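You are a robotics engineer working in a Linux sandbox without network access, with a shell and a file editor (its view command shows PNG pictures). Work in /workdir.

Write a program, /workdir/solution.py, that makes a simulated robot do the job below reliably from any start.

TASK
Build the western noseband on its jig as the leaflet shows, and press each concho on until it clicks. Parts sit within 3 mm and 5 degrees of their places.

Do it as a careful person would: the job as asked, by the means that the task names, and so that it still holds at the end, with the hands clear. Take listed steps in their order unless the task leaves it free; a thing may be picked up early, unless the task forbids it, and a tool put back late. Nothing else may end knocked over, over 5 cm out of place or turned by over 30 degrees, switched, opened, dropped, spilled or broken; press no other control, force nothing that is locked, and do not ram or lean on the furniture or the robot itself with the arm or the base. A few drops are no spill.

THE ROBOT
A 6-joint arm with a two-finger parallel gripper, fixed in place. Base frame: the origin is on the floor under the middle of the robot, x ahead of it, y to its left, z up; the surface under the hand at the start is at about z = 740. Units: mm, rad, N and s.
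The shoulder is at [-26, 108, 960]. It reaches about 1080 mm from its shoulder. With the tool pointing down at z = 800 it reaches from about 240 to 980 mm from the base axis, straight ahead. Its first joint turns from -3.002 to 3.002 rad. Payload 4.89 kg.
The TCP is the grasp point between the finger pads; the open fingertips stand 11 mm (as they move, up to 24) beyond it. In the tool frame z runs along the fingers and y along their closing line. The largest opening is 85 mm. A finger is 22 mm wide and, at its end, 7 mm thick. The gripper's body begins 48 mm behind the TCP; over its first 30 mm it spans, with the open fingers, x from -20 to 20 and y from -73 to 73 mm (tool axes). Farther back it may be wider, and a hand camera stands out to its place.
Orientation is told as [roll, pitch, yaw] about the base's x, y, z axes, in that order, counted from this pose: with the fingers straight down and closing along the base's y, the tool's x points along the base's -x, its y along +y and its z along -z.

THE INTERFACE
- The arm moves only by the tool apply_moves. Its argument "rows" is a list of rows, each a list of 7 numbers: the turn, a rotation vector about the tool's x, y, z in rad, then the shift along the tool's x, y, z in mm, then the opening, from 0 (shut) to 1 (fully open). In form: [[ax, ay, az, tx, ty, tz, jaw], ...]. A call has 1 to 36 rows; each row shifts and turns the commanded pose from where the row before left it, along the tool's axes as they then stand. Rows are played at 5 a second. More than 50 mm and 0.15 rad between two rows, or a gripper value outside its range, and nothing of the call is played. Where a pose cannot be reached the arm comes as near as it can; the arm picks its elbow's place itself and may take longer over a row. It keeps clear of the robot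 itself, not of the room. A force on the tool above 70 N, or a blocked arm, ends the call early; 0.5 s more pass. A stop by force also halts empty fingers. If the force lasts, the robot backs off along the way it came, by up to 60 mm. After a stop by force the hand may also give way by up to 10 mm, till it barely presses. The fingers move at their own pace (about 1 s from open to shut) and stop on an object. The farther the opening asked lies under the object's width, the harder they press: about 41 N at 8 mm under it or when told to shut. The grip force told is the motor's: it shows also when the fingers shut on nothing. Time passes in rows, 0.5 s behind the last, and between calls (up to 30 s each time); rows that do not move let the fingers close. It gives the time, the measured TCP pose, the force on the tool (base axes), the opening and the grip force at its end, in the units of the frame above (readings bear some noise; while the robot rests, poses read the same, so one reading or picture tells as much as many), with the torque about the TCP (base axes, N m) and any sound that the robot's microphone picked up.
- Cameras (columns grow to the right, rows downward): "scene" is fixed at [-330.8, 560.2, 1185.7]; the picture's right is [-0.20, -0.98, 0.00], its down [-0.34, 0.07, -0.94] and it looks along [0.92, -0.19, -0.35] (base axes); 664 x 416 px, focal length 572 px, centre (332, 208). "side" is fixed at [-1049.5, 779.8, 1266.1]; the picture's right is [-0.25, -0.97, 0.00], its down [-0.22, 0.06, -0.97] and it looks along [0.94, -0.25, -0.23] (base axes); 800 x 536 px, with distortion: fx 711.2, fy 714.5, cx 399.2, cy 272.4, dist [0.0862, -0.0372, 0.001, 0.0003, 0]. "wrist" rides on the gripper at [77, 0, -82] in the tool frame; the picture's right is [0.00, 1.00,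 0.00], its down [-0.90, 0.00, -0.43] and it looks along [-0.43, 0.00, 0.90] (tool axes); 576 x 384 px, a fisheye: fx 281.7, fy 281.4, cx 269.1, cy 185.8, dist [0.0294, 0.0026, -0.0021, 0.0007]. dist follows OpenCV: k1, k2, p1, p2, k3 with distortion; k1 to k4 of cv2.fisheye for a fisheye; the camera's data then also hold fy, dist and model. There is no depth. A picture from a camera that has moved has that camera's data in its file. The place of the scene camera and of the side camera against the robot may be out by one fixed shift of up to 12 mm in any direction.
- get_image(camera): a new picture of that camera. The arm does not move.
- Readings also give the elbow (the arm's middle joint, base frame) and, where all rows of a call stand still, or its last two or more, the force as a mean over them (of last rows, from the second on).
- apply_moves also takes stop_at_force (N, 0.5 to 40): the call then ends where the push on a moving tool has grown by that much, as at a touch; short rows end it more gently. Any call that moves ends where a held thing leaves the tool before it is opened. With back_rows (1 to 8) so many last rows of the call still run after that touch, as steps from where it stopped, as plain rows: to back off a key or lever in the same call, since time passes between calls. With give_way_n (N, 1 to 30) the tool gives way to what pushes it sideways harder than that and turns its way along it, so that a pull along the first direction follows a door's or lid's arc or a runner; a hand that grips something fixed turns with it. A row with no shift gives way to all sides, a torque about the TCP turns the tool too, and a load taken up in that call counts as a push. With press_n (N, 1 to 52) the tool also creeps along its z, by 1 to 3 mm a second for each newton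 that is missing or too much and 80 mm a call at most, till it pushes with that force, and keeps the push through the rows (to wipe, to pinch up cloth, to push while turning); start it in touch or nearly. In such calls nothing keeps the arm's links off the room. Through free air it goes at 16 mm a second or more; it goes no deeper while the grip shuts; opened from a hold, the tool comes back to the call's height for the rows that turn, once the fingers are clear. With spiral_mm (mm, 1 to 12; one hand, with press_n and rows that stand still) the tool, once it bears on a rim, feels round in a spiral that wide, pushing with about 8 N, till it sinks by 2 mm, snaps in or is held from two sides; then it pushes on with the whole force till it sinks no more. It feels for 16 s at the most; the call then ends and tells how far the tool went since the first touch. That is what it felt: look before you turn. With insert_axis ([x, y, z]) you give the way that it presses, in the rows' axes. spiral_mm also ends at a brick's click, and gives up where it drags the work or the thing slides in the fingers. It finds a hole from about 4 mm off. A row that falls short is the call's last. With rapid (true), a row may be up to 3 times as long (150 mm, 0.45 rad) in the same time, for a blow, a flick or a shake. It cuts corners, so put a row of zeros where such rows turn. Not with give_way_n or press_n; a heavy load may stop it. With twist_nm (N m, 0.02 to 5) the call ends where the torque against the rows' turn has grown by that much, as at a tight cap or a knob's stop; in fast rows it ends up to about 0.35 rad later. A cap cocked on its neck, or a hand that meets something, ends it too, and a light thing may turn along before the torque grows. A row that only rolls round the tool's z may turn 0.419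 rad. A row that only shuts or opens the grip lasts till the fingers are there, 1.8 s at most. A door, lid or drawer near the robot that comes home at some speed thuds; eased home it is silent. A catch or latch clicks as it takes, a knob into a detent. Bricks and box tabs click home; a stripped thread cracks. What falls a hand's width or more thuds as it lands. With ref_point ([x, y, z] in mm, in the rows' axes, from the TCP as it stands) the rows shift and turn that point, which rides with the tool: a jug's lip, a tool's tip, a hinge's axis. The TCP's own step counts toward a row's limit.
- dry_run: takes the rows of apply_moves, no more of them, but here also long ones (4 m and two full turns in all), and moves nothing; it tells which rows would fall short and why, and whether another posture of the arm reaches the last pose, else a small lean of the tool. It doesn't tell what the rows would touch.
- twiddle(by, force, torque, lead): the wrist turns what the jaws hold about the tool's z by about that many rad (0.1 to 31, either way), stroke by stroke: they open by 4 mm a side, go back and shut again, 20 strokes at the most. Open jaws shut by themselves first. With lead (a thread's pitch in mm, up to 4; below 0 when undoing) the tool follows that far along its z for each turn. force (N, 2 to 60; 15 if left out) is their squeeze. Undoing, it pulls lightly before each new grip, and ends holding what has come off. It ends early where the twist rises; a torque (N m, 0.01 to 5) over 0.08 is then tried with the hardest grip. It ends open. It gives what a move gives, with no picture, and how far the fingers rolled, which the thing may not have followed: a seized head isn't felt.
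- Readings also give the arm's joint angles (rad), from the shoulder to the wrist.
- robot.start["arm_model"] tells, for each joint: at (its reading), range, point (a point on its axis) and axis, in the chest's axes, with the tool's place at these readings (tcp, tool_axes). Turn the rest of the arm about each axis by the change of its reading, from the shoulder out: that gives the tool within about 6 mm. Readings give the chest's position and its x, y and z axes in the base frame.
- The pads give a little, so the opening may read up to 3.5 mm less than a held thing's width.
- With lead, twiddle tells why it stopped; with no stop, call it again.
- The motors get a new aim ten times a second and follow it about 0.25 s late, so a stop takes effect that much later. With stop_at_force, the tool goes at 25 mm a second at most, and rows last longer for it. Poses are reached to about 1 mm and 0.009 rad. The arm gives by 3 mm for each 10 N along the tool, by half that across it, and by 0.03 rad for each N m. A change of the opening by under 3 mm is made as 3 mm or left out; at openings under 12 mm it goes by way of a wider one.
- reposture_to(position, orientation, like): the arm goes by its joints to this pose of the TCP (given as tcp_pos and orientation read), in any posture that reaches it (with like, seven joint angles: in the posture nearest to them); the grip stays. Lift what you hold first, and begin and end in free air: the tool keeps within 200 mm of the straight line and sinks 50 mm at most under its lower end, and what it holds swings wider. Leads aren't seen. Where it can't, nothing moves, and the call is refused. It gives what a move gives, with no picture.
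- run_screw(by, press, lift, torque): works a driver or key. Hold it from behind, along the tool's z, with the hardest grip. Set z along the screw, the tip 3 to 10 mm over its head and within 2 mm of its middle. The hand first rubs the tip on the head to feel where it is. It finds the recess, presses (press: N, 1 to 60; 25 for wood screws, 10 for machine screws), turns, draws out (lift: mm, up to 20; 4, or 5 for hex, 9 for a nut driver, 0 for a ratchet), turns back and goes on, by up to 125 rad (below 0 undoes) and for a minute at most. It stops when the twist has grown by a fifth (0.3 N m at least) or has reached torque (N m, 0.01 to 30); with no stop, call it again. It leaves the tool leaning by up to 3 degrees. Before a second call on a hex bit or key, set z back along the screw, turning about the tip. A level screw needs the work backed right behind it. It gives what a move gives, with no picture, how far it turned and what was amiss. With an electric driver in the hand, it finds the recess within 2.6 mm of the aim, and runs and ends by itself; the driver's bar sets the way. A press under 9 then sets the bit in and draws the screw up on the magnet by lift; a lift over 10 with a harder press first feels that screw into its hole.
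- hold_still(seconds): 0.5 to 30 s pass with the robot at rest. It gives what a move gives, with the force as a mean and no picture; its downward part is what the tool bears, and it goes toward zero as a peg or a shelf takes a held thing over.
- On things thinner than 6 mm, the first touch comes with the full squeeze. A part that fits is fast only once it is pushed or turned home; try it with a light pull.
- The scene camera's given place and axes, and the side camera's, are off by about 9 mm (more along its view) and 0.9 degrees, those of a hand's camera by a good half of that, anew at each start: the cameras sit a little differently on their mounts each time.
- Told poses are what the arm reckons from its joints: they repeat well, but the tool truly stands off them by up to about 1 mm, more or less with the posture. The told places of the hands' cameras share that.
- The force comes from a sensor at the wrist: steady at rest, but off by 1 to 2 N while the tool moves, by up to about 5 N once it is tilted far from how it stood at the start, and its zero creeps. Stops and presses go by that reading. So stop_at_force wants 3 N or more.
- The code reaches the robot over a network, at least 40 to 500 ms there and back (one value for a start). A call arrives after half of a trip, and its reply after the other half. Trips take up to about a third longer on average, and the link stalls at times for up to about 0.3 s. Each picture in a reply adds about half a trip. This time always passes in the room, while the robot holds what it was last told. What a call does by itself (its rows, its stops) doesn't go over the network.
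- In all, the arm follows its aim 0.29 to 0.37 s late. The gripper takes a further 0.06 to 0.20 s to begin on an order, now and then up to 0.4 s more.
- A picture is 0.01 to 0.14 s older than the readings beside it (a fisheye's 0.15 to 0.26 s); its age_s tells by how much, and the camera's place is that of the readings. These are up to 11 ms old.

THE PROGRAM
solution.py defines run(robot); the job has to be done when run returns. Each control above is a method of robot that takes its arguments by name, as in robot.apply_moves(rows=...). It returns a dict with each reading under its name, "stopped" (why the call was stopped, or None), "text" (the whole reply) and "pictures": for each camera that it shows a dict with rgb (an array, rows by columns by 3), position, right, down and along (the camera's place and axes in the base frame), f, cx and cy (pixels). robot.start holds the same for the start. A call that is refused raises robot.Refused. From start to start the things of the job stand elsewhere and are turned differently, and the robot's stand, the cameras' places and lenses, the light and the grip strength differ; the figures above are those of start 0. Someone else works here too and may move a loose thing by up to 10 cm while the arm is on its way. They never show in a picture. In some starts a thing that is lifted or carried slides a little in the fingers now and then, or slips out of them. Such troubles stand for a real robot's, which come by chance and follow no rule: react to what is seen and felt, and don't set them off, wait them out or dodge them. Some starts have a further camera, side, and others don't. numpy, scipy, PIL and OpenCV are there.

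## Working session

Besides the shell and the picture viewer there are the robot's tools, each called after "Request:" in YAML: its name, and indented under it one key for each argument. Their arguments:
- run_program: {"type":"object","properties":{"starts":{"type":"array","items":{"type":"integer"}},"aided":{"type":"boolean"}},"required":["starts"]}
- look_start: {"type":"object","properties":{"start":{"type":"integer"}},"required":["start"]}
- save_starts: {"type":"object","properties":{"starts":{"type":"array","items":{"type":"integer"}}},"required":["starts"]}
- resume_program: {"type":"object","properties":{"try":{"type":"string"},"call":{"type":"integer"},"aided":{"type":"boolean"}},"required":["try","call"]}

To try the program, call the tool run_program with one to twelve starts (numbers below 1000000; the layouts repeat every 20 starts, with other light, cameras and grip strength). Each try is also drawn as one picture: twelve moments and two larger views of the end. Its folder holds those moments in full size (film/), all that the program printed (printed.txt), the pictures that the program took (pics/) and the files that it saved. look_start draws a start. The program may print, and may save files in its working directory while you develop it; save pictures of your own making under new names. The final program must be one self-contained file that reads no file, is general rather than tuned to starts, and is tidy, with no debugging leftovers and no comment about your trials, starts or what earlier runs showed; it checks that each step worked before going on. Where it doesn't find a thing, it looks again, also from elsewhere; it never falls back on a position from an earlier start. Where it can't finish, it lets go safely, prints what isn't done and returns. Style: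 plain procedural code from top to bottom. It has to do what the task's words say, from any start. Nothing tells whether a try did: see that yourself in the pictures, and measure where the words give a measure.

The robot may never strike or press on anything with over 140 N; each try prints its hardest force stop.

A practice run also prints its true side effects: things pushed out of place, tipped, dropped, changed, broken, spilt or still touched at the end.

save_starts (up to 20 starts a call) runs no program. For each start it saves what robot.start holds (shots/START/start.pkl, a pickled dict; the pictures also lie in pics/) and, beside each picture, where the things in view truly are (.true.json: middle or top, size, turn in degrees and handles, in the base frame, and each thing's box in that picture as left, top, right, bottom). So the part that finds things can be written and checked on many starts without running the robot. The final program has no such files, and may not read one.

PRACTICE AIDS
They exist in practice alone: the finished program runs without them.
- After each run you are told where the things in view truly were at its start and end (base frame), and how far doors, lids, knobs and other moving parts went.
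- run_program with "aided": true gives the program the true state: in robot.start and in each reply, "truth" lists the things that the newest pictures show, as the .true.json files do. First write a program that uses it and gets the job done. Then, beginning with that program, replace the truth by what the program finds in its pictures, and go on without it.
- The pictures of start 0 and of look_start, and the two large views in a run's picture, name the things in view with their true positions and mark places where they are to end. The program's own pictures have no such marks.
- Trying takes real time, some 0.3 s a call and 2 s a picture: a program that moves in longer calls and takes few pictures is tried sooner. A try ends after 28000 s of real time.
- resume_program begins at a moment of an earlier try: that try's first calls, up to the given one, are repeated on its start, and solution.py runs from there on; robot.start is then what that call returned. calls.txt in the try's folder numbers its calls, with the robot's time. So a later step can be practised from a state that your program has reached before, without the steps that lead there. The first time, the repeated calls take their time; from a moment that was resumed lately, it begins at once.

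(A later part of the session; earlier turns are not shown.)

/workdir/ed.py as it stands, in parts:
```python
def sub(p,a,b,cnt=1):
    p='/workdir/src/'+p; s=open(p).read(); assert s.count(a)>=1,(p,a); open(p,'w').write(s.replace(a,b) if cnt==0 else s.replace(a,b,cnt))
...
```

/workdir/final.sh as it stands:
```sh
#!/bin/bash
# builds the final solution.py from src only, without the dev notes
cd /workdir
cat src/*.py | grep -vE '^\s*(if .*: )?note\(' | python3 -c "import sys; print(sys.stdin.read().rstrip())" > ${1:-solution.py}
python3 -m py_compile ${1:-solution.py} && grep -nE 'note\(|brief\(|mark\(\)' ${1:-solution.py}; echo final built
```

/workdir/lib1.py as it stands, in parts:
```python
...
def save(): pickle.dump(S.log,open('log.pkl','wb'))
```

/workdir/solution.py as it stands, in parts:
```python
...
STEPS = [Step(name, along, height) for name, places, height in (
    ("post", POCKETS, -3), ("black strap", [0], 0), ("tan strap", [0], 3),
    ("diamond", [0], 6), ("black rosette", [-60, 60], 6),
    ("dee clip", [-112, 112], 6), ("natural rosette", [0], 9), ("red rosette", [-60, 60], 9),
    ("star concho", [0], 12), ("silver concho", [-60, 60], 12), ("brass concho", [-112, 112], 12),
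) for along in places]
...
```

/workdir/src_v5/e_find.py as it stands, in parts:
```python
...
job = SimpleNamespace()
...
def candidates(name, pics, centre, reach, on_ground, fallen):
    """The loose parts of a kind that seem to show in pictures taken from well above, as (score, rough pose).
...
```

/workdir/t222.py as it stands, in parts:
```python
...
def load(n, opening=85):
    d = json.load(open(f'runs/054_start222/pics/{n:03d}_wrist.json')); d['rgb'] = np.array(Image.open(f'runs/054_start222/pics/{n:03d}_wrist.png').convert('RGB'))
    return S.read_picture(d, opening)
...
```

```bash
cd /workdir && cat ed.py; grep -n "def colour_map" -A16 src/*.py; grep -n "def candidates" -A24 src/*.py
```

```text
def sub(p,a,b,cnt=1):
    p='/workdir/src/'+p; s=open(p).read(); assert s.count(a)>=1,(p,a); open(p,'w').write(s.replace(a,b) if cnt==0 else s.replace(a,b,cnt))
def cut(p,a,b,new):
    p='/workdir/src/'+p; s=open(p).read(); i=s.index(a); j=s.index(b,i) if b else len(s); open(p,'w').write(s[:i]+new+s[j:])
src/d_vision.py:84:def colour_map(pic, colour):
src/d_vision.py-85-    """Which pixels of a picture show a colour."""
src/d_vision.py-86-    if pic.colours is None:
src/d_vision.py-87-        ratios, level = chroma(pic.rgb)
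src/d_vision.py-88-        nearest = np.argmin([((ratios - eye.cast - swatch[1:]) ** 2).sum(-1) for swatch in SWATCHES], 0)
src/d_vision.py-89-        masks = {name: np.isin(nearest, [k for k, swatch in enumerate(SWATCHES) if swatch[0] == name])
src/d_vision.py-90-                 for name in {swatch[0] for swatch in SWATCHES}}
src/d_vision.py-91-        glare = masks["grey"] & (pic.rgb[..., 0] > 215) & (ratios[..., 1] < min(eye.cast[1], 0) / 2 - 0.11)
src/d_vision.py-92-        masks["wood"], masks["grey"] = masks["wood"] | glare, masks["grey"] & ~glare
src/d_vision.py-93-        free = clear_view(pic) > 0
src/d_vision.py-94-        level -= np.median(np.r_[level[masks["bench"] & free] + 0.75, level[masks["wood"] & free] + 0.4, 5.0])
src/d_vision.py-95-        pic.colours = dict(masks, white=masks["grey"] & (level > -0.55), black=masks["grey"] & (level < -0.95),
src/d_vision.py-96-                           ground=masks["bench"] | masks["wood"])
src/d_vision.py-97-    return pic.colours[colour].astype(np.float32)
src/d_vision.py-98-
src/d_vision.py-99-
src/d_vision.py-100-def sample(image, pixels):
src/e_find.py:197:def candidates(name, pics, centre, reach, on_ground, fallen):
src/e_find.py-198-    """The loose parts of a kind that seem to show in pictures taken from well above, as (score, rough pose).
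src/e_find.py-199-
src/e_find.py-200-    For a part that may have fallen, what shows on ground that was bare at first is likelier than an empty stand.
src/e_find.py-201-    """
src/e_find.py-202-    shape = PARTS[name]
src/e_find.py-203-    centre = np.r_[centre[:2], job.bench + (BOARD if name == "post" else STAND) + shape.height]
src/e_find.py-204-    masked = without_jig(pics) if shape.colour == "grey" else pics
src/e_find.py-205-    found = spot(name, masked, centre, reach)
src/e_find.py-206-    if shape.colour != "wood":
src/e_find.py-207-        found += [hit for pic in masked if shape.across is None for hit in spot(name, [pic], centre, reach)]
src/e_find.py-208-        found += [hit for surround in ("other", "anything") if not on_ground
src/e_find.py-209-                  for hit in spot(name, pics, centre + 8 * UP, reach, surround)]
src/e_find.py-210-        found = [(score * (1.7 if fallen and was_bare(pose[0]) else 1), pose) for score, pose in found]
src/e_find.py-211-    kept, within = [], 9 if job.strictness == 1 else 0
src/e_find.py-212-    for score, pose in sorted(found, key=lambda hit: -hit[0]):
src/e_find.py-213-        is_new = all(apart(pose[0], other[0]) > shape.size + 8 for _, other in kept)
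src/e_find.py-214-        if is_new and lies_in(job.free_area, pose[0]) and not is_built_in(name, pose[0], within):
src/e_find.py-215-            kept.append((score, pose))
src/e_find.py-216-    note("candidates", name, [(round(float(s), 2), *p[0][:2].astype(int).tolist()) for s, p in kept[:9]])
src/e_find.py-217-    return [hit for hit in kept[:12] if hit[0] > 0.45 * min(1, kept[0][0])]
src/e_find.py-218-
src/e_find.py-219-
src/e_find.py-220-def guesses(name, pics, rough, surround="other"):
src/e_find.py-221-    """Poses from which to start fitting a part that should lie level near a rough pose."""
```

```bash
cd /workdir && python3 - <<'EOF'
from ed import sub
sub('d_vision.py', '''        pic.colours = dict(masks, white=masks["grey"] & (level > -0.55), black=masks["grey"] & (level < -0.95),
                           ground=masks["bench"] | masks["wood"])
''', '''        white, black = masks["grey"] & (level > -0.55), masks["grey"] & (level < -0.95)
        # Where brass blurs into white, the mixture has the colour of wood.
        next_to = lambda mask: cv2.dilate(np.uint8(mask), np.ones((5, 5))) > 0
        masks["brass"] |= masks["wood"] & next_to(masks["brass"]) & next_to(white)
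        pic.colours = dict(masks, white=white, black=black, ground=masks["bench"] | masks["wood"])
''')
sub('e_find.py', '''    For a part that may have fallen, what shows on ground that was bare at first is likelier than an empty stand.
''', '''    For a part that may have fallen, what shows on ground that was bare at first is likelier than an empty stand.
    A post that lies on its side covers so little that even a faint sign of it counts.
''')
sub('e_find.py', '''    return [hit for hit in kept[:12] if hit[0] > 0.45 * min(1, kept[0][0])]
''', '''    share = 0.3 if fallen and name == "post" else 0.45
    return [hit for hit in kept[:12] if hit[0] > share * min(1, kept[0][0])]
''')
EOF
./final.sh v/try.py && cat >> t222.py <<'EOF'
print('--- other views')
def grp(ns, centre, reach, done):
    S.job.done = S.STEPS[:done]; S.job.step = S.STEPS[done]
    P = [load(n) for n in ns]
    print(ns, [(round(float(s), 2), tuple(p[0][:2].round().astype(int).tolist())) for s, p in S.candidates('post', P, centre, reach, False, True)])
grp([208, 210], np.array([480, 520, 0.]), 170, 2)
grp([287, 290, 292, 294, 296, 298, 300, 302], S.WORK_CENTRE, S.WORK_REACH, 4)
grp([314, 316, 319, 321, 323, 325, 327, 329], S.WORK_CENTRE, S.WORK_REACH, 4)
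EOF
python3 t222.py solution.py | tail -5; echo; python3 t222.py v/try.py
```

```text
final built
[(0.88, array([674., 351., 757.]), np.False_)]
--- other views
[208, 210] [(1.66, (409, 599)), (0.88, (334, 559)), (0.62, (577, 463))]
[287, 290, 292, 294, 296, 298, 300, 302] [(0.97, (729, 211)), (0.89, (677, 348)), (0.54, (578, 462))]
[314, 316, 319, 321, 323, 325, 327, 329] [(0.98, (676, 351)), (0.91, (731, 208)), (0.52, (576, 463))]

point [547.45 469.48 930.23] jig [592.1  501.32 760.33]
ground [(0.82, array([678., 348.]))]
other [(0.97, array([501., 435.])), (0.88, array([674., 351.])), (0.6, array([574., 464.]))]
any [(0.88, array([501., 435.])), (0.72, array([675., 350.])), (0.29, array([573., 465.]))]
other0 [(0.98, array([501., 435.])), (0.8, array([674., 350.])), (0.59, array([576., 465.]))]
other1 [(0.95, array([501., 435.])), (0.88, array([674., 351.])), (0.6, array([574., 464.]))]
[(0.88, array([674., 351., 757.]), np.False_), (0.6, array([574., 464., 757.]), np.False_)]
--- other views
[208, 210] [(1.66, (409, 599)), (0.91, (577, 463)), (0.88, (334, 559))]
[287, 290, 292, 294, 296, 298, 300, 302] [(0.97, (729, 211)), (0.89, (677, 348)), (0.77, (578, 462))]
[314, 316, 319, 321, 323, 325, 327, 329] [(0.98, (676, 351)), (0.91, (731, 208)), (0.77, (575, 464))]
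```

View /workdir/v/t222.png

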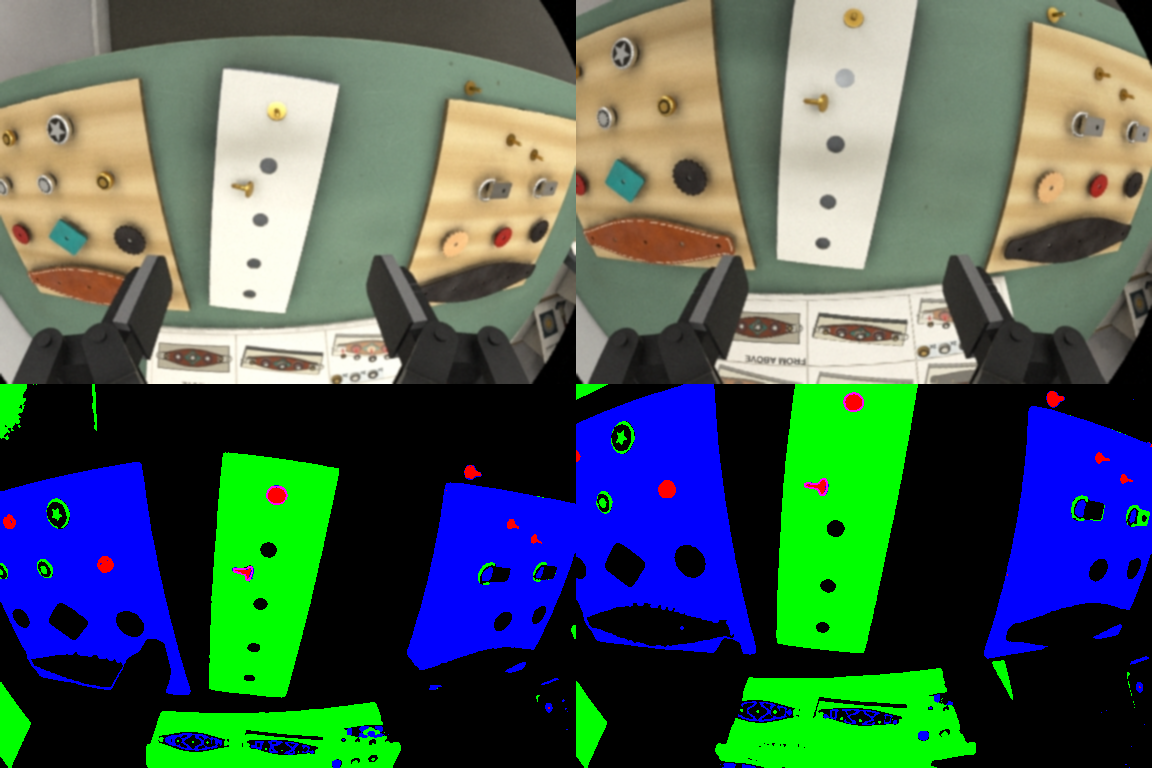

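```bash
cd /workdir && ./final.sh && cp solution.py v/final_056.py && awk 'length>120' solution.py | wc -l; diff v/final_054.py solution.py
```

```text
final built
0
452,453c452,456
<         pic.colours = dict(masks, white=masks["grey"] & (level > -0.55), black=masks["grey"] & (level < -0.95),
<                            ground=masks["bench"] | masks["wood"])
---
>         white, black = masks["grey"] & (level > -0.55), masks["grey"] & (level < -0.95)
>         # Where brass blurs into white, the mixture has the colour of wood.
>         next_to = lambda mask: cv2.dilate(np.uint8(mask), np.ones((5, 5))) > 0
>         masks["brass"] |= masks["wood"] & next_to(masks["brass"]) & next_to(white)
>         pic.colours = dict(masks, white=white, black=black, ground=masks["bench"] | masks["wood"])
871a875
>     A post that lies on its side covers so little that even a faint sign of it counts.
887c891,892
<     return [hit for hit in kept[:12] if hit[0] > 0.45 * min(1, kept[0][0])]
---
>     share = 0.3 if fallen and name == "post" else 0.45
>     return [hit for hit in kept[:12] if hit[0] > share * min(1, kept[0][0])]
```

Request:
run_program:
  starts: [228,229,230,231,232,233,234,235,236,237]

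```text
start 228: the program ran to its end; ended at 1045 s after 607 calls; force stops 0; side effects: none; picture: runs/056_start228/film.png
truly, at the start (base frame, mm): noseband jig middle [661.0, 483.0, 750.0], turned 46.0 degrees; rivet post middle [260.0, 624.0, 745.0], turned -47.0 degrees; rivet post middle [201.0, 691.0, 750.0], turned 57.0 degrees; rivet post middle [285.0, 708.0, 759.0], turned -153.0 degrees; rivet post middle [288.0, 605.0, 750.0], turned 52.0 degrees; rivet post middle [394.0, 541.0, 759.0], turned 23.0 degrees; black backing strap middle [483.0, 801.0, 760.0], turned -45.0 degrees; tan stitched strap middle [917.0, 335.0, 760.0], turned -43.0 degrees; turquoise diamond middle [858.0, 273.0, 759.0], turned -43.0 degrees; black rosette middle [357.0, 805.0, 759.0], turned -45.0 degrees; black rosette middle [787.0, 340.0, 759.0], turned -43.0 degrees; red rosette middle [422.0, 740.0, 759.0], turned -45.0 degrees; red rosette middle [929.0, 205.0, 759.0], turned -43.0 degrees; natural rosette middle [487.0, 675.0, 759.0], turned -45.0 degrees; dee clip middle [330.0, 722.0, 761.0], turned -45.0 degrees; dee clip middle [408.0, 644.0, 761.0], turned -45.0 degrees
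truly, at the end (base frame, mm): noseband jig middle [661.0, 483.0, 750.0], turned 46.0 degrees; rivet post middle [662.0, 483.0, 767.0], turned -144.0 degrees; rivet post middle [584.0, 403.0, 767.0], turned 12.0 degrees; rivet post middle [620.0, 440.0, 767.0], turned 172.0 degrees; rivet post middle [704.0, 526.0, 767.0], turned 23.0 degrees; rivet post middle [740.0, 563.0, 767.0], turned 5.0 degrees; black backing strap middle [662.0, 483.0, 762.0], turned -135.0 degrees; tan stitched strap middle [661.0, 483.0, 765.0], turned 45.0 degrees; turquoise diamond middle [662.0, 483.0, 768.0], turned 46.0 degrees; black rosette middle [704.0, 526.0, 768.0], turned -54.0 degrees; black rosette middle [620.0, 440.0, 768.0], turned -35.0 degrees; red rosette middle [704.0, 526.0, 771.0], turned -54.0 degrees; red rosette middle [620.0, 440.0, 771.0], turned 7.0 degrees; natural rosette middle [662.0, 483.0, 771.0], turned -54.0 degrees; dee clip middle [573.0, 392.0, 770.0], turned -135.0 degrees; dee clip middle [751.0, 573.0, 770.0], turned 45.0 degrees
The noseband is complete.

start 229: the program ran to its end; ended at 1091 s after 609 calls; force stops 0; side effects: none; picture: runs/056_start229/film.png
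truly, at the start (base frame, mm): noseband jig middle [640.0, 456.0, 750.0], turned -45.0 degrees; rivet post middle [325.0, 518.0, 759.0], turned 156.0 degrees; rivet post middle [272.0, 583.0, 759.0], turned 70.0 degrees; rivet post middle [262.0, 677.0, 759.0], turned 112.0 degrees; rivet post middle [383.0, 503.0, 759.0], turned -150.0 degrees; rivet post middle [358.0, 605.0, 759.0], turned 114.0 degrees; black backing strap middle [483.0, 730.0, 760.0], turned -45.0 degrees; tan stitched strap middle [919.0, 263.0, 760.0], turned -47.0 degrees; turquoise diamond middle [856.0, 205.0, 759.0], turned -47.0 degrees; black rosette middle [357.0, 735.0, 759.0], turned -45.0 degrees; black rosette middle [789.0, 277.0, 759.0], turned -47.0 degrees; red rosette middle [422.0, 670.0, 759.0], turned -45.0 degrees; red rosette middle [922.0, 133.0, 759.0], turned -47.0 degrees; natural rosette middle [487.0, 605.0, 759.0], turned -45.0 degrees; dee clip middle [330.0, 651.0, 761.0], turned -45.0 degrees; dee clip middle [408.0, 573.0, 761.0], turned -45.0 degrees
truly, at the end (base frame, mm): noseband jig middle [640.0, 456.0, 750.0], turned -45.0 degrees; rivet post middle [683.0, 414.0, 767.0], turned 127.0 degrees; rivet post middle [598.0, 499.0, 767.0], turned 46.0 degrees; rivet post middle [561.0, 536.0, 767.0], turned 85.0 degrees; rivet post middle [719.0, 377.0, 767.0], turned -179.0 degrees; rivet post middle [641.0, 456.0, 767.0], turned 89.0 degrees; black backing strap middle [640.0, 456.0, 762.0], turned -45.0 degrees; tan stitched strap middle [640.0, 456.0, 765.0], turned -45.0 degrees; turquoise diamond middle [640.0, 455.0, 768.0], turned 134.0 degrees; black rosette middle [683.0, 413.0, 768.0], turned -164.0 degrees; black rosette middle [598.0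, 498.0, 768.0], turned -126.0 degrees; red rosette middle [683.0, 413.0, 771.0], turned -165.0 degrees; red rosette middle [598.0, 499.0, 771.0], turned -85.0 degrees; natural rosette middle [640.0, 456.0, 771.0], turned -125.0 degrees; dee clip middle [730.0, 366.0, 770.0], turned -46.0 degrees; dee clip middle [550.0, 547.0, 770.0], turned 136.0 degrees
The noseband is complete.

start 230: the program ran to its end; ended at 1290 s after 588 calls; force stops 0; side effects: none; picture: runs/056_start230/film.png
truly, at the start (base frame, mm): noseband jig middle [607.0, 366.0, 750.0], turned -132.0 degrees; rivet post middle [270.0, 569.0, 759.0], turned -167.0 degrees; rivet post middle [348.0, 406.0, 752.0], turned 164.0 degrees; rivet post middle [361.0, 530.0, 759.0], turned 13.0 degrees; rivet post middle [411.0, 446.0, 759.0], turned 61.0 degrees; rivet post middle [316.0, 438.0, 750.0], turned 85.0 degrees; black backing strap middle [483.0, 660.0, 760.0], turned -45.0 degrees; tan stitched strap middle [883.0, 239.0, 760.0], turned -43.0 degrees; turquoise diamond middle [824.0, 176.0, 759.0], turned -43.0 degrees; black rosette middle [357.0, 664.0, 759.0], turned -45.0 degrees; black rosette middle [753.0, 243.0, 759.0], turned -43.0 degrees; red rosette middle [422.0, 599.0, 759.0], turned -45.0 degrees; red rosette middle [896.0, 109.0, 759.0], turned -43.0 degrees; natural rosette middle [487.0, 534.0, 759.0], turned -45.0 degrees; dee clip middle [330.0, 580.0, 761.0], turned -45.0 degrees; dee clip middle [408.0, 503.0, 761.0], turned -45.0 degrees
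truly, at the end (base frame, mm): noseband jig middle [607.0, 366.0, 750.0], turned -132.0 degrees; rivet post middle [683.0, 449.0, 767.0], turned 158.0 degrees; rivet post middle [567.0, 322.0, 767.0], turned 56.0 degrees; rivet post middle [648.0, 410.0, 767.0], turned -12.0 degrees; rivet post middle [533.0, 283.0, 767.0], turned 38.0 degrees; rivet post middle [608.0, 366.0, 767.0], turned 59.0 degrees; black backing strap middle [607.0, 366.0, 762.0], turned -132.0 degrees; tan stitched strap middle [608.0, 366.0, 765.0], turned -132.0 degrees; turquoise diamond middle [608.0, 366.0, 768.0], turned -132.0 degrees; black rosette middle [567.0, 322.0, 768.0], turned -72.0 degrees; black rosette middle [648.0, 410.0, 768.0], turned -33.0 degrees; red rosette middle [648.0, 410.0, 771.0], turned -51.0 degrees; red rosette middle [568.0, 322.0, 771.0], turned 8.0 degrees; natural rosette middle [608.0, 366.0, 771.0], turned -52.0 degrees; dee clip middle [694.0, 459.0, 770.0], turned 47.0 degrees; dee clip middle [523.0, 272.0, 770.0], turned -133.0 degrees
The noseband is complete.

start 231: the program ran to its end; ended at 1183 s after 625 calls; force stops 0; side effects: none; picture: runs/056_start231/film.png
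truly, at the start (base frame, mm): noseband jig middle [605.0, 350.0, 750.0], turned -45.0 degrees; rivet post middle [212.0, 467.0, 750.0], turned -65.0 degrees; rivet post middle [257.0, 427.0, 752.0], turned -115.0 degrees; rivet post middle [312.0, 473.0, 759.0], turned -9.0 degrees; rivet post middle [191.0, 515.0, 759.0], turned 115.0 degrees; rivet post middle [290.0, 396.0, 750.0], turned -171.0 degrees; black backing strap middle [448.0, 624.0, 760.0], turned -45.0 degrees; tan stitched strap middle [870.0, 164.0, 760.0], turned -45.0 degrees; turquoise diamond middle [809.0, 103.0, 759.0], turned -45.0 degrees; black rosette middle [322.0, 629.0, 759.0], turned -45.0 degrees; black rosette middle [740.0, 173.0, 759.0], turned -45.0 degrees; red rosette middle [387.0, 564.0, 759.0], turned -45.0 degrees; red rosette middle [878.0, 34.0, 759.0], turned -45.0 degrees; natural rosette middle [452.0, 499.0, 759.0], turned -45.0 degrees; dee clip middle [295.0, 545.0, 761.0], turned -45.0 degrees; dee clip middle [373.0, 467.0, 761.0], turned -45.0 degrees
truly, at the end (base frame, mm): noseband jig middle [605.0, 350.0, 750.0], turned -45.0 degrees; rivet post middle [563.0, 392.0, 767.0], turned -101.0 degrees; rivet post middle [605.0, 350.0, 767.0], turned 117.0 degrees; rivet post middle [648.0, 308.0, 767.0], turned -44.0 degrees; rivet post middle [526.0, 429.0, 767.0], turned 79.0 degrees; rivet post middle [685.0, 271.0, 767.0], turned 154.0 degrees; black backing strap middle [605.0, 350.0, 762.0], turned -45.0 degrees; tan stitched strap middle [605.0, 350.0, 765.0], turned -45.0 degrees; turquoise diamond middle [606.0, 350.0, 768.0], turned 136.0 degrees; black rosette middle [563.0, 392.0, 768.0], turned -143.0 degrees; black rosette middle [648.0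, 307.0, 768.0], turned -84.0 degrees; red rosette middle [564.0, 392.0, 771.0], turned -143.0 degrees; red rosette middle [648.0, 307.0, 771.0], turned -104.0 degrees; natural rosette middle [605.0, 350.0, 771.0], turned -125.0 degrees; dee clip middle [695.0, 259.0, 770.0], turned -45.0 degrees; dee clip middle [516.0, 441.0, 770.0], turned 134.0 degrees
The noseband is complete.

start 232: the program ran to its end; ended at 1116 s after 650 calls; force stops 0; side effects: none; picture: runs/056_start232/film.png
truly, at the start (base frame, mm): noseband jig middle [553.0, 499.0, 750.0], turned -125.0 degrees; rivet post middle [139.0, 673.0, 745.0], turned -49.0 degrees; rivet post middle [219.0, 638.0, 759.0], turned 51.0 degrees; rivet post middle [373.0, 588.0, 759.0], turned -161.0 degrees; rivet post middle [218.0, 709.0, 759.0], turned -53.0 degrees; rivet post middle [234.0, 580.0, 745.0], turned -165.0 degrees; black backing strap middle [412.0, 801.0, 760.0], turned -45.0 degrees; tan stitched strap middle [841.0, 337.0, 760.0], turned -47.0 degrees; turquoise diamond middle [777.0, 279.0, 759.0], turned -47.0 degrees; black rosette middle [286.0, 805.0, 759.0], turned -45.0 degrees; black rosette middle [711.0, 351.0, 759.0], turned -47.0 degrees; red rosette middle [351.0, 740.0, 759.0], turned -45.0 degrees; red rosette middle [844.0, 207.0, 759.0], turned -47.0 degrees; natural rosette middle [416.0, 675.0, 759.0], turned -45.0 degrees; dee clip middle [260.0, 722.0, 761.0], turned -45.0 degrees; dee clip middle [337.0, 644.0, 761.0], turned -45.0 degrees
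truly, at the end (base frame, mm): noseband jig middle [553.0, 499.0, 750.0], turned -125.0 degrees; rivet post middle [618.0, 591.0, 767.0], turned -148.0 degrees; rivet post middle [554.0, 499.0, 767.0], turned 19.0 degrees; rivet post middle [489.0, 408.0, 767.0], turned -179.0 degrees; rivet post middle [588.0, 549.0, 767.0], turned -83.0 degrees; rivet post middle [519.0, 450.0, 767.0], turned -48.0 degrees; black backing strap middle [553.0, 500.0, 762.0], turned -125.0 degrees; tan stitched strap middle [553.0, 499.0, 765.0], turned -125.0 degrees; turquoise diamond middle [553.0, 500.0, 768.0], turned -126.0 degrees; black rosette middle [519.0, 450.0, 768.0], turned -45.0 degrees; black rosette middle [588.0, 549.0, 768.0], turned -27.0 degrees; red rosette middle [520.0, 450.0, 771.0], turned -63.0 degrees; red rosette middle [588.0, 549.0, 771.0], turned -27.0 degrees; natural rosette middle [553.0, 500.0, 771.0], turned -64.0 degrees; dee clip middle [480.0, 395.0, 770.0], turned -125.0 degrees; dee clip middle [625.0, 604.0, 770.0], turned 57.0 degrees
post: the part slipped out of the fingers
The noseband is complete.

start 233: the program ran to its end; ended at 1125 s after 622 calls; force stops 0; side effects: none; picture: runs/056_start233/film.png
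truly, at the start (base frame, mm): noseband jig middle [543.0, 371.0, 750.0], turned -133.0 degrees; rivet post middle [161.0, 617.0, 759.0], turned 104.0 degrees; rivet post middle [233.0, 477.0, 759.0], turned -115.0 degrees; rivet post middle [166.0, 509.0, 745.0], turned 124.0 degrees; rivet post middle [141.0, 539.0, 750.0], turned -178.0 degrees; rivet post middle [194.0, 578.0, 759.0], turned -91.0 degrees; black backing strap middle [377.0, 695.0, 760.0], turned -45.0 degrees; tan stitched strap middle [778.0, 258.0, 760.0], turned -47.0 degrees; turquoise diamond middle [715.0, 199.0, 759.0], turned -47.0 degrees; black rosette middle [251.0, 699.0, 759.0], turned -45.0 degrees; black rosette middle [648.0, 270.0, 759.0], turned -47.0 degrees; red rosette middle [316.0, 634.0, 759.0], turned -45.0 degrees; red rosette middle [782.0, 127.0, 759.0], turned -47.0 degrees; natural rosette middle [381.0, 569.0, 759.0], turned -45.0 degrees; dee clip middle [224.0, 616.0, 761.0], turned -45.0 degrees; dee clip middle [302.0, 538.0, 761.0], turned -45.0 degrees
truly, at the end (base frame, mm): noseband jig middle [503.0, 443.0, 750.0], turned -126.0 degrees; rivet post middle [539.0, 492.0, 767.0], turned 70.0 degrees; rivet post middle [438.0, 353.0, 767.0], turned -142.0 degrees; rivet post middle [503.0, 444.0, 767.0], turned 65.0 degrees; rivet post middle [569.0, 534.0, 767.0], turned 147.0 degrees; rivet post middle [469.0, 395.0, 767.0], turned -123.0 degrees; black backing strap middle [504.0, 443.0, 762.0], turned -126.0 degrees; tan stitched strap middle [503.0, 443.0, 765.0], turned -126.0 degrees; turquoise diamond middle [504.0, 444.0, 768.0], turned -126.0 degrees; black rosette middle [469.0, 394.0, 768.0], turned -65.0 degrees; black rosette middle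 [538.0, 492.0, 768.0], turned -27.0 degrees; red rosette middle [538.0, 493.0, 771.0], turned -45.0 degrees; red rosette middle [468.0, 395.0, 771.0], turned 16.0 degrees; natural rosette middle [503.0, 444.0, 771.0], turned -45.0 degrees; dee clip middle [577.0, 547.0, 770.0], turned 56.0 degrees; dee clip middle [429.0, 341.0, 770.0], turned -128.0 degrees
The noseband is complete.

start 234: the program ran to its end; ended at 1054 s after 585 calls; force stops 0; side effects: none; picture: runs/056_start234/film.png
truly, at the start (base frame, mm): noseband jig middle [569.0, 456.0, 750.0], turned -45.0 degrees; rivet post middle [202.0, 694.0, 759.0], turned 152.0 degrees; rivet post middle [185.0, 619.0, 759.0], turned -9.0 degrees; rivet post middle [284.0, 598.0, 759.0], turned -106.0 degrees; rivet post middle [213.0, 538.0, 750.0], turned -33.0 degrees; rivet post middle [327.0, 513.0, 759.0], turned -157.0 degrees; black backing strap middle [412.0, 730.0, 760.0], turned -45.0 degrees; tan stitched strap middle [859.0, 266.0, 760.0], turned -47.0 degrees; turquoise diamond middle [795.0, 208.0, 759.0], turned -47.0 degrees; black rosette middle [286.0, 735.0, 759.0], turned -45.0 degrees; black rosette middle [729.0, 280.0, 759.0], turned -47.0 degrees; red rosette middle [351.0, 670.0, 759.0], turned -45.0 degrees; red rosette middle [862.0, 135.0, 759.0], turned -47.0 degrees; natural rosette middle [416.0, 605.0, 759.0], turned -45.0 degrees; dee clip middle [260.0, 651.0, 761.0], turned -45.0 degrees; dee clip middle [337.0, 573.0, 761.0], turned -45.0 degrees
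truly, at the end (base frame, mm): noseband jig middle [569.0, 456.0, 750.0], turned -45.0 degrees; rivet post middle [527.0, 499.0, 767.0], turned 122.0 degrees; rivet post middle [490.0, 536.0, 767.0], turned -35.0 degrees; rivet post middle [612.0, 413.0, 767.0], turned -138.0 degrees; rivet post middle [569.0, 456.0, 767.0], turned -64.0 degrees; rivet post middle [649.0, 377.0, 767.0], turned 173.0 degrees; black backing strap middle [569.0, 456.0, 762.0], turned -45.0 degrees; tan stitched strap middle [570.0, 456.0, 765.0], turned -45.0 degrees; turquoise diamond middle [570.0, 455.0, 768.0], turned 135.0 degrees; black rosette middle [612.0, 413.0, 768.0], turned -145.0 degrees; black rosette middle [527.0, 499.0, 768.0], turned 54.0 degrees; red rosette middle [527.0, 499.0, 771.0], turned 37.0 degrees; red rosette middle [612.0, 414.0, 771.0], turned -85.0 degrees; natural rosette middle [569.0, 455.0, 771.0], turned -163.0 degrees; dee clip middle [659.0, 366.0, 770.0], turned -45.0 degrees; dee clip middle [479.0, 546.0, 770.0], turned 135.0 degrees
The noseband is complete.

start 235: the program ran to its end; ended at 1060 s after 618 calls; force stops 0; side effects: none; picture: runs/056_start235/film.png
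truly, at the start (base frame, mm): noseband jig middle [564.0, 404.0, 750.0], turned -135.0 degrees; rivet post middle [153.0, 711.0, 759.0], turned 115.0 degrees; rivet post middle [95.0, 659.0, 752.0], turned -43.0 degrees; rivet post middle [245.0, 566.0, 759.0], turned -125.0 degrees; rivet post middle [336.0, 535.0, 759.0], turned 127.0 degrees; rivet post middle [247.0, 629.0, 759.0], turned 26.0 degrees; black backing strap middle [377.0, 766.0, 760.0], turned -45.0 degrees; tan stitched strap middle [806.0, 307.0, 760.0], turned -45.0 degrees; turquoise diamond middle [746.0, 246.0, 759.0], turned -45.0 degrees; black rosette middle [251.0, 770.0, 759.0], turned -45.0 degrees; black rosette middle [676.0, 315.0, 759.0], turned -45.0 degrees; red rosette middle [316.0, 705.0, 759.0], turned -45.0 degrees; red rosette middle [815.0, 177.0, 759.0], turned -45.0 degrees; natural rosette middle [381.0, 640.0, 759.0], turned -45.0 degrees; dee clip middle [224.0, 686.0, 761.0], turned -45.0 degrees; dee clip middle [302.0, 609.0, 761.0], turned -45.0 degrees
truly, at the end (base frame, mm): noseband jig middle [564.0, 404.0, 750.0], turned -135.0 degrees; rivet post middle [607.0, 446.0, 767.0], turned 75.0 degrees; rivet post middle [644.0, 483.0, 767.0], turned -146.0 degrees; rivet post middle [521.0, 362.0, 767.0], turned -159.0 degrees; rivet post middle [484.0, 325.0, 767.0], turned 101.0 degrees; rivet post middle [564.0, 404.0, 767.0], turned -12.0 degrees; black backing strap middle [564.0, 404.0, 762.0], turned 44.0 degrees; tan stitched strap middle [565.0, 404.0, 765.0], turned 45.0 degrees; turquoise diamond middle [565.0, 404.0, 768.0], turned 44.0 degrees; black rosette middle [521.0, 362.0, 768.0], turned -75.0 degrees; black rosette middle [607.0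, 446.0, 768.0], turned -35.0 degrees; red rosette middle [522.0, 362.0, 771.0], turned -57.0 degrees; red rosette middle [607.0, 446.0, 771.0], turned 6.0 degrees; natural rosette middle [564.0, 404.0, 771.0], turned -54.0 degrees; dee clip middle [654.0, 493.0, 770.0], turned 45.0 degrees; dee clip middle [474.0, 314.0, 770.0], turned -135.0 degrees
The noseband is complete.

start 236: the program ran to its end; ended at 1272 s after 658 calls; force stops 0; side effects: none; picture: runs/056_start236/film.png
truly, at the start (base frame, mm): noseband jig middle [675.0, 491.0, 750.0], turned -45.0 degrees; rivet post middle [273.0, 608.0, 745.0], turned -49.0 degrees; rivet post middle [304.0, 714.0, 759.0], turned -111.0 degrees; rivet post middle [417.0, 482.0, 750.0], turned 129.0 degrees; rivet post middle [319.0, 648.0, 759.0], turned -15.0 degrees; rivet post middle [346.0, 598.0, 759.0], turned -55.0 degrees; black backing strap middle [518.0, 766.0, 760.0], turned -45.0 degrees; tan stitched strap middle [950.0, 310.0, 760.0], turned -46.0 degrees; turquoise diamond middle [888.0, 250.0, 759.0], turned -46.0 degrees; black rosette middle [392.0, 770.0, 759.0], turned -45.0 degrees; black rosette middle [820.0, 321.0, 759.0], turned -46.0 degrees; red rosette middle [457.0, 705.0, 759.0], turned -45.0 degrees; red rosette middle [956.0, 179.0, 759.0], turned -46.0 degrees; natural rosette middle [523.0, 640.0, 759.0], turned -45.0 degrees; dee clip middle [366.0, 686.0, 761.0], turned -45.0 degrees; dee clip middle [443.0, 609.0, 761.0], turned -45.0 degrees
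truly, at the end (base frame, mm): noseband jig middle [675.0, 491.0, 750.0], turned -45.0 degrees; rivet post middle [634.0, 534.0, 767.0], turned -142.0 degrees; rivet post middle [596.0, 571.0, 767.0], turned -55.0 degrees; rivet post middle [755.0, 412.0, 767.0], turned 104.0 degrees; rivet post middle [676.0, 492.0, 767.0], turned -44.0 degrees; rivet post middle [718.0, 449.0, 767.0], turned -84.0 degrees; black backing strap middle [676.0, 492.0, 762.0], turned -45.0 degrees; tan stitched strap middle [676.0, 492.0, 765.0], turned -45.0 degrees; turquoise diamond middle [676.0, 492.0, 768.0], turned 135.0 degrees; black rosette middle [718.0, 449.0, 768.0], turned -165.0 degrees; black rosette middle [633.0, 534.0, 768.0], turned -105.0 degrees; red rosette middle [633.0, 534.0, 771.0], turned -144.0 degrees; red rosette middle [718.0, 449.0, 771.0], turned -85.0 degrees; natural rosette middle [675.0, 492.0, 771.0], turned -145.0 degrees; dee clip middle [765.0, 401.0, 770.0], turned -45.0 degrees; dee clip middle [585.0, 583.0, 770.0], turned 135.0 degrees
post: the fingers missed the part
black strap: the part slipped out of the fingers
The noseband is complete.

start 237: the program ran to its end; ended at 1085 s after 641 calls; force stops 0; side effects: none; picture: runs/056_start237/film.png
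truly, at the start (base frame, mm): noseband jig middle [499.0, 527.0, 750.0], turned -45.0 degrees; rivet post middle [139.0, 698.0, 759.0], turned 66.0 degrees; rivet post middle [139.0, 642.0, 759.0], turned -121.0 degrees; rivet post middle [89.0, 687.0, 759.0], turned -13.0 degrees; rivet post middle [221.0, 627.0, 759.0], turned 145.0 degrees; rivet post middle [162.0, 593.0, 750.0], turned -29.0 degrees; black backing strap middle [342.0, 801.0, 760.0], turned -45.0 degrees; tan stitched strap middle [779.0, 334.0, 760.0], turned -47.0 degrees; turquoise diamond middle [717.0, 275.0, 759.0], turned -47.0 degrees; black rosette middle [216.0, 805.0, 759.0], turned -45.0 degrees; black rosette middle [650.0, 346.0, 759.0], turned -47.0 degrees; red rosette middle [281.0, 740.0, 759.0], turned -45.0 degrees; red rosette middle [784.0, 203.0, 759.0], turned -47.0 degrees; natural rosette middle [346.0, 675.0, 759.0], turned -45.0 degrees; dee clip middle [189.0, 722.0, 761.0], turned -45.0 degrees; dee clip middle [267.0, 644.0, 761.0], turned -45.0 degrees
truly, at the end (base frame, mm): noseband jig middle [499.0, 527.0, 750.0], turned -45.0 degrees; rivet post middle [456.0, 570.0, 767.0], turned 43.0 degrees; rivet post middle [498.0, 527.0, 767.0], turned -152.0 degrees; rivet post middle [419.0, 606.0, 767.0], turned -39.0 degrees; rivet post middle [578.0, 447.0, 767.0], turned 109.0 degrees; rivet post middle [541.0, 484.0, 767.0], turned -63.0 degrees; black backing strap middle [499.0, 527.0, 762.0], turned -45.0 degrees; tan stitched strap middle [498.0, 527.0, 765.0], turned -45.0 degrees; turquoise diamond middle [499.0, 527.0, 768.0], turned -44.0 degrees; black rosette middle [541.0, 485.0, 768.0], turned 16.0 degrees; black rosette middle [456.0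, 569.0, 768.0], turned 54.0 degrees; red rosette middle [541.0, 484.0, 771.0], turned 36.0 degrees; red rosette middle [456.0, 570.0, 771.0], turned 54.0 degrees; natural rosette middle [498.0, 527.0, 771.0], turned 36.0 degrees; dee clip middle [408.0, 618.0, 770.0], turned 135.0 degrees; dee clip middle [589.0, 437.0, 770.0], turned -45.0 degrees
silver concho: the part slipped out of the fingers
The noseband is complete.
```

```bash
cd /workdir && cat > endshots2.py <<'EOF'
import sys, glob
from PIL import Image, ImageDraw
runs = sys.argv[2:]
W, H = 400, 220
sheet = Image.new('RGB', (W*4, H*((len(runs)+1)//2)))
for r, run in enumerate(runs):
    pics = sorted(glob.glob(run + '/pics/*wrist.png'), key=lambda p: int(p.split('/')[-1].split('_')[0]))[-4::2]
    for c, p in enumerate(pics):
        im = Image.open(p).convert('RGB').crop((0, 30, 576, 347)).resize((W, H), Image.LANCZOS)
        ImageDraw.Draw(im).text((4, 4), run.split('/')[-1], fill=(255, 255, 0))
        sheet.paste(im, ((r % 2*2 + c)*W, r//2*H))
sheet.save(sys.argv[1])
EOF
python3 endshots2.py v/end_d.png runs/056_start*
```

```text
(no output)
```

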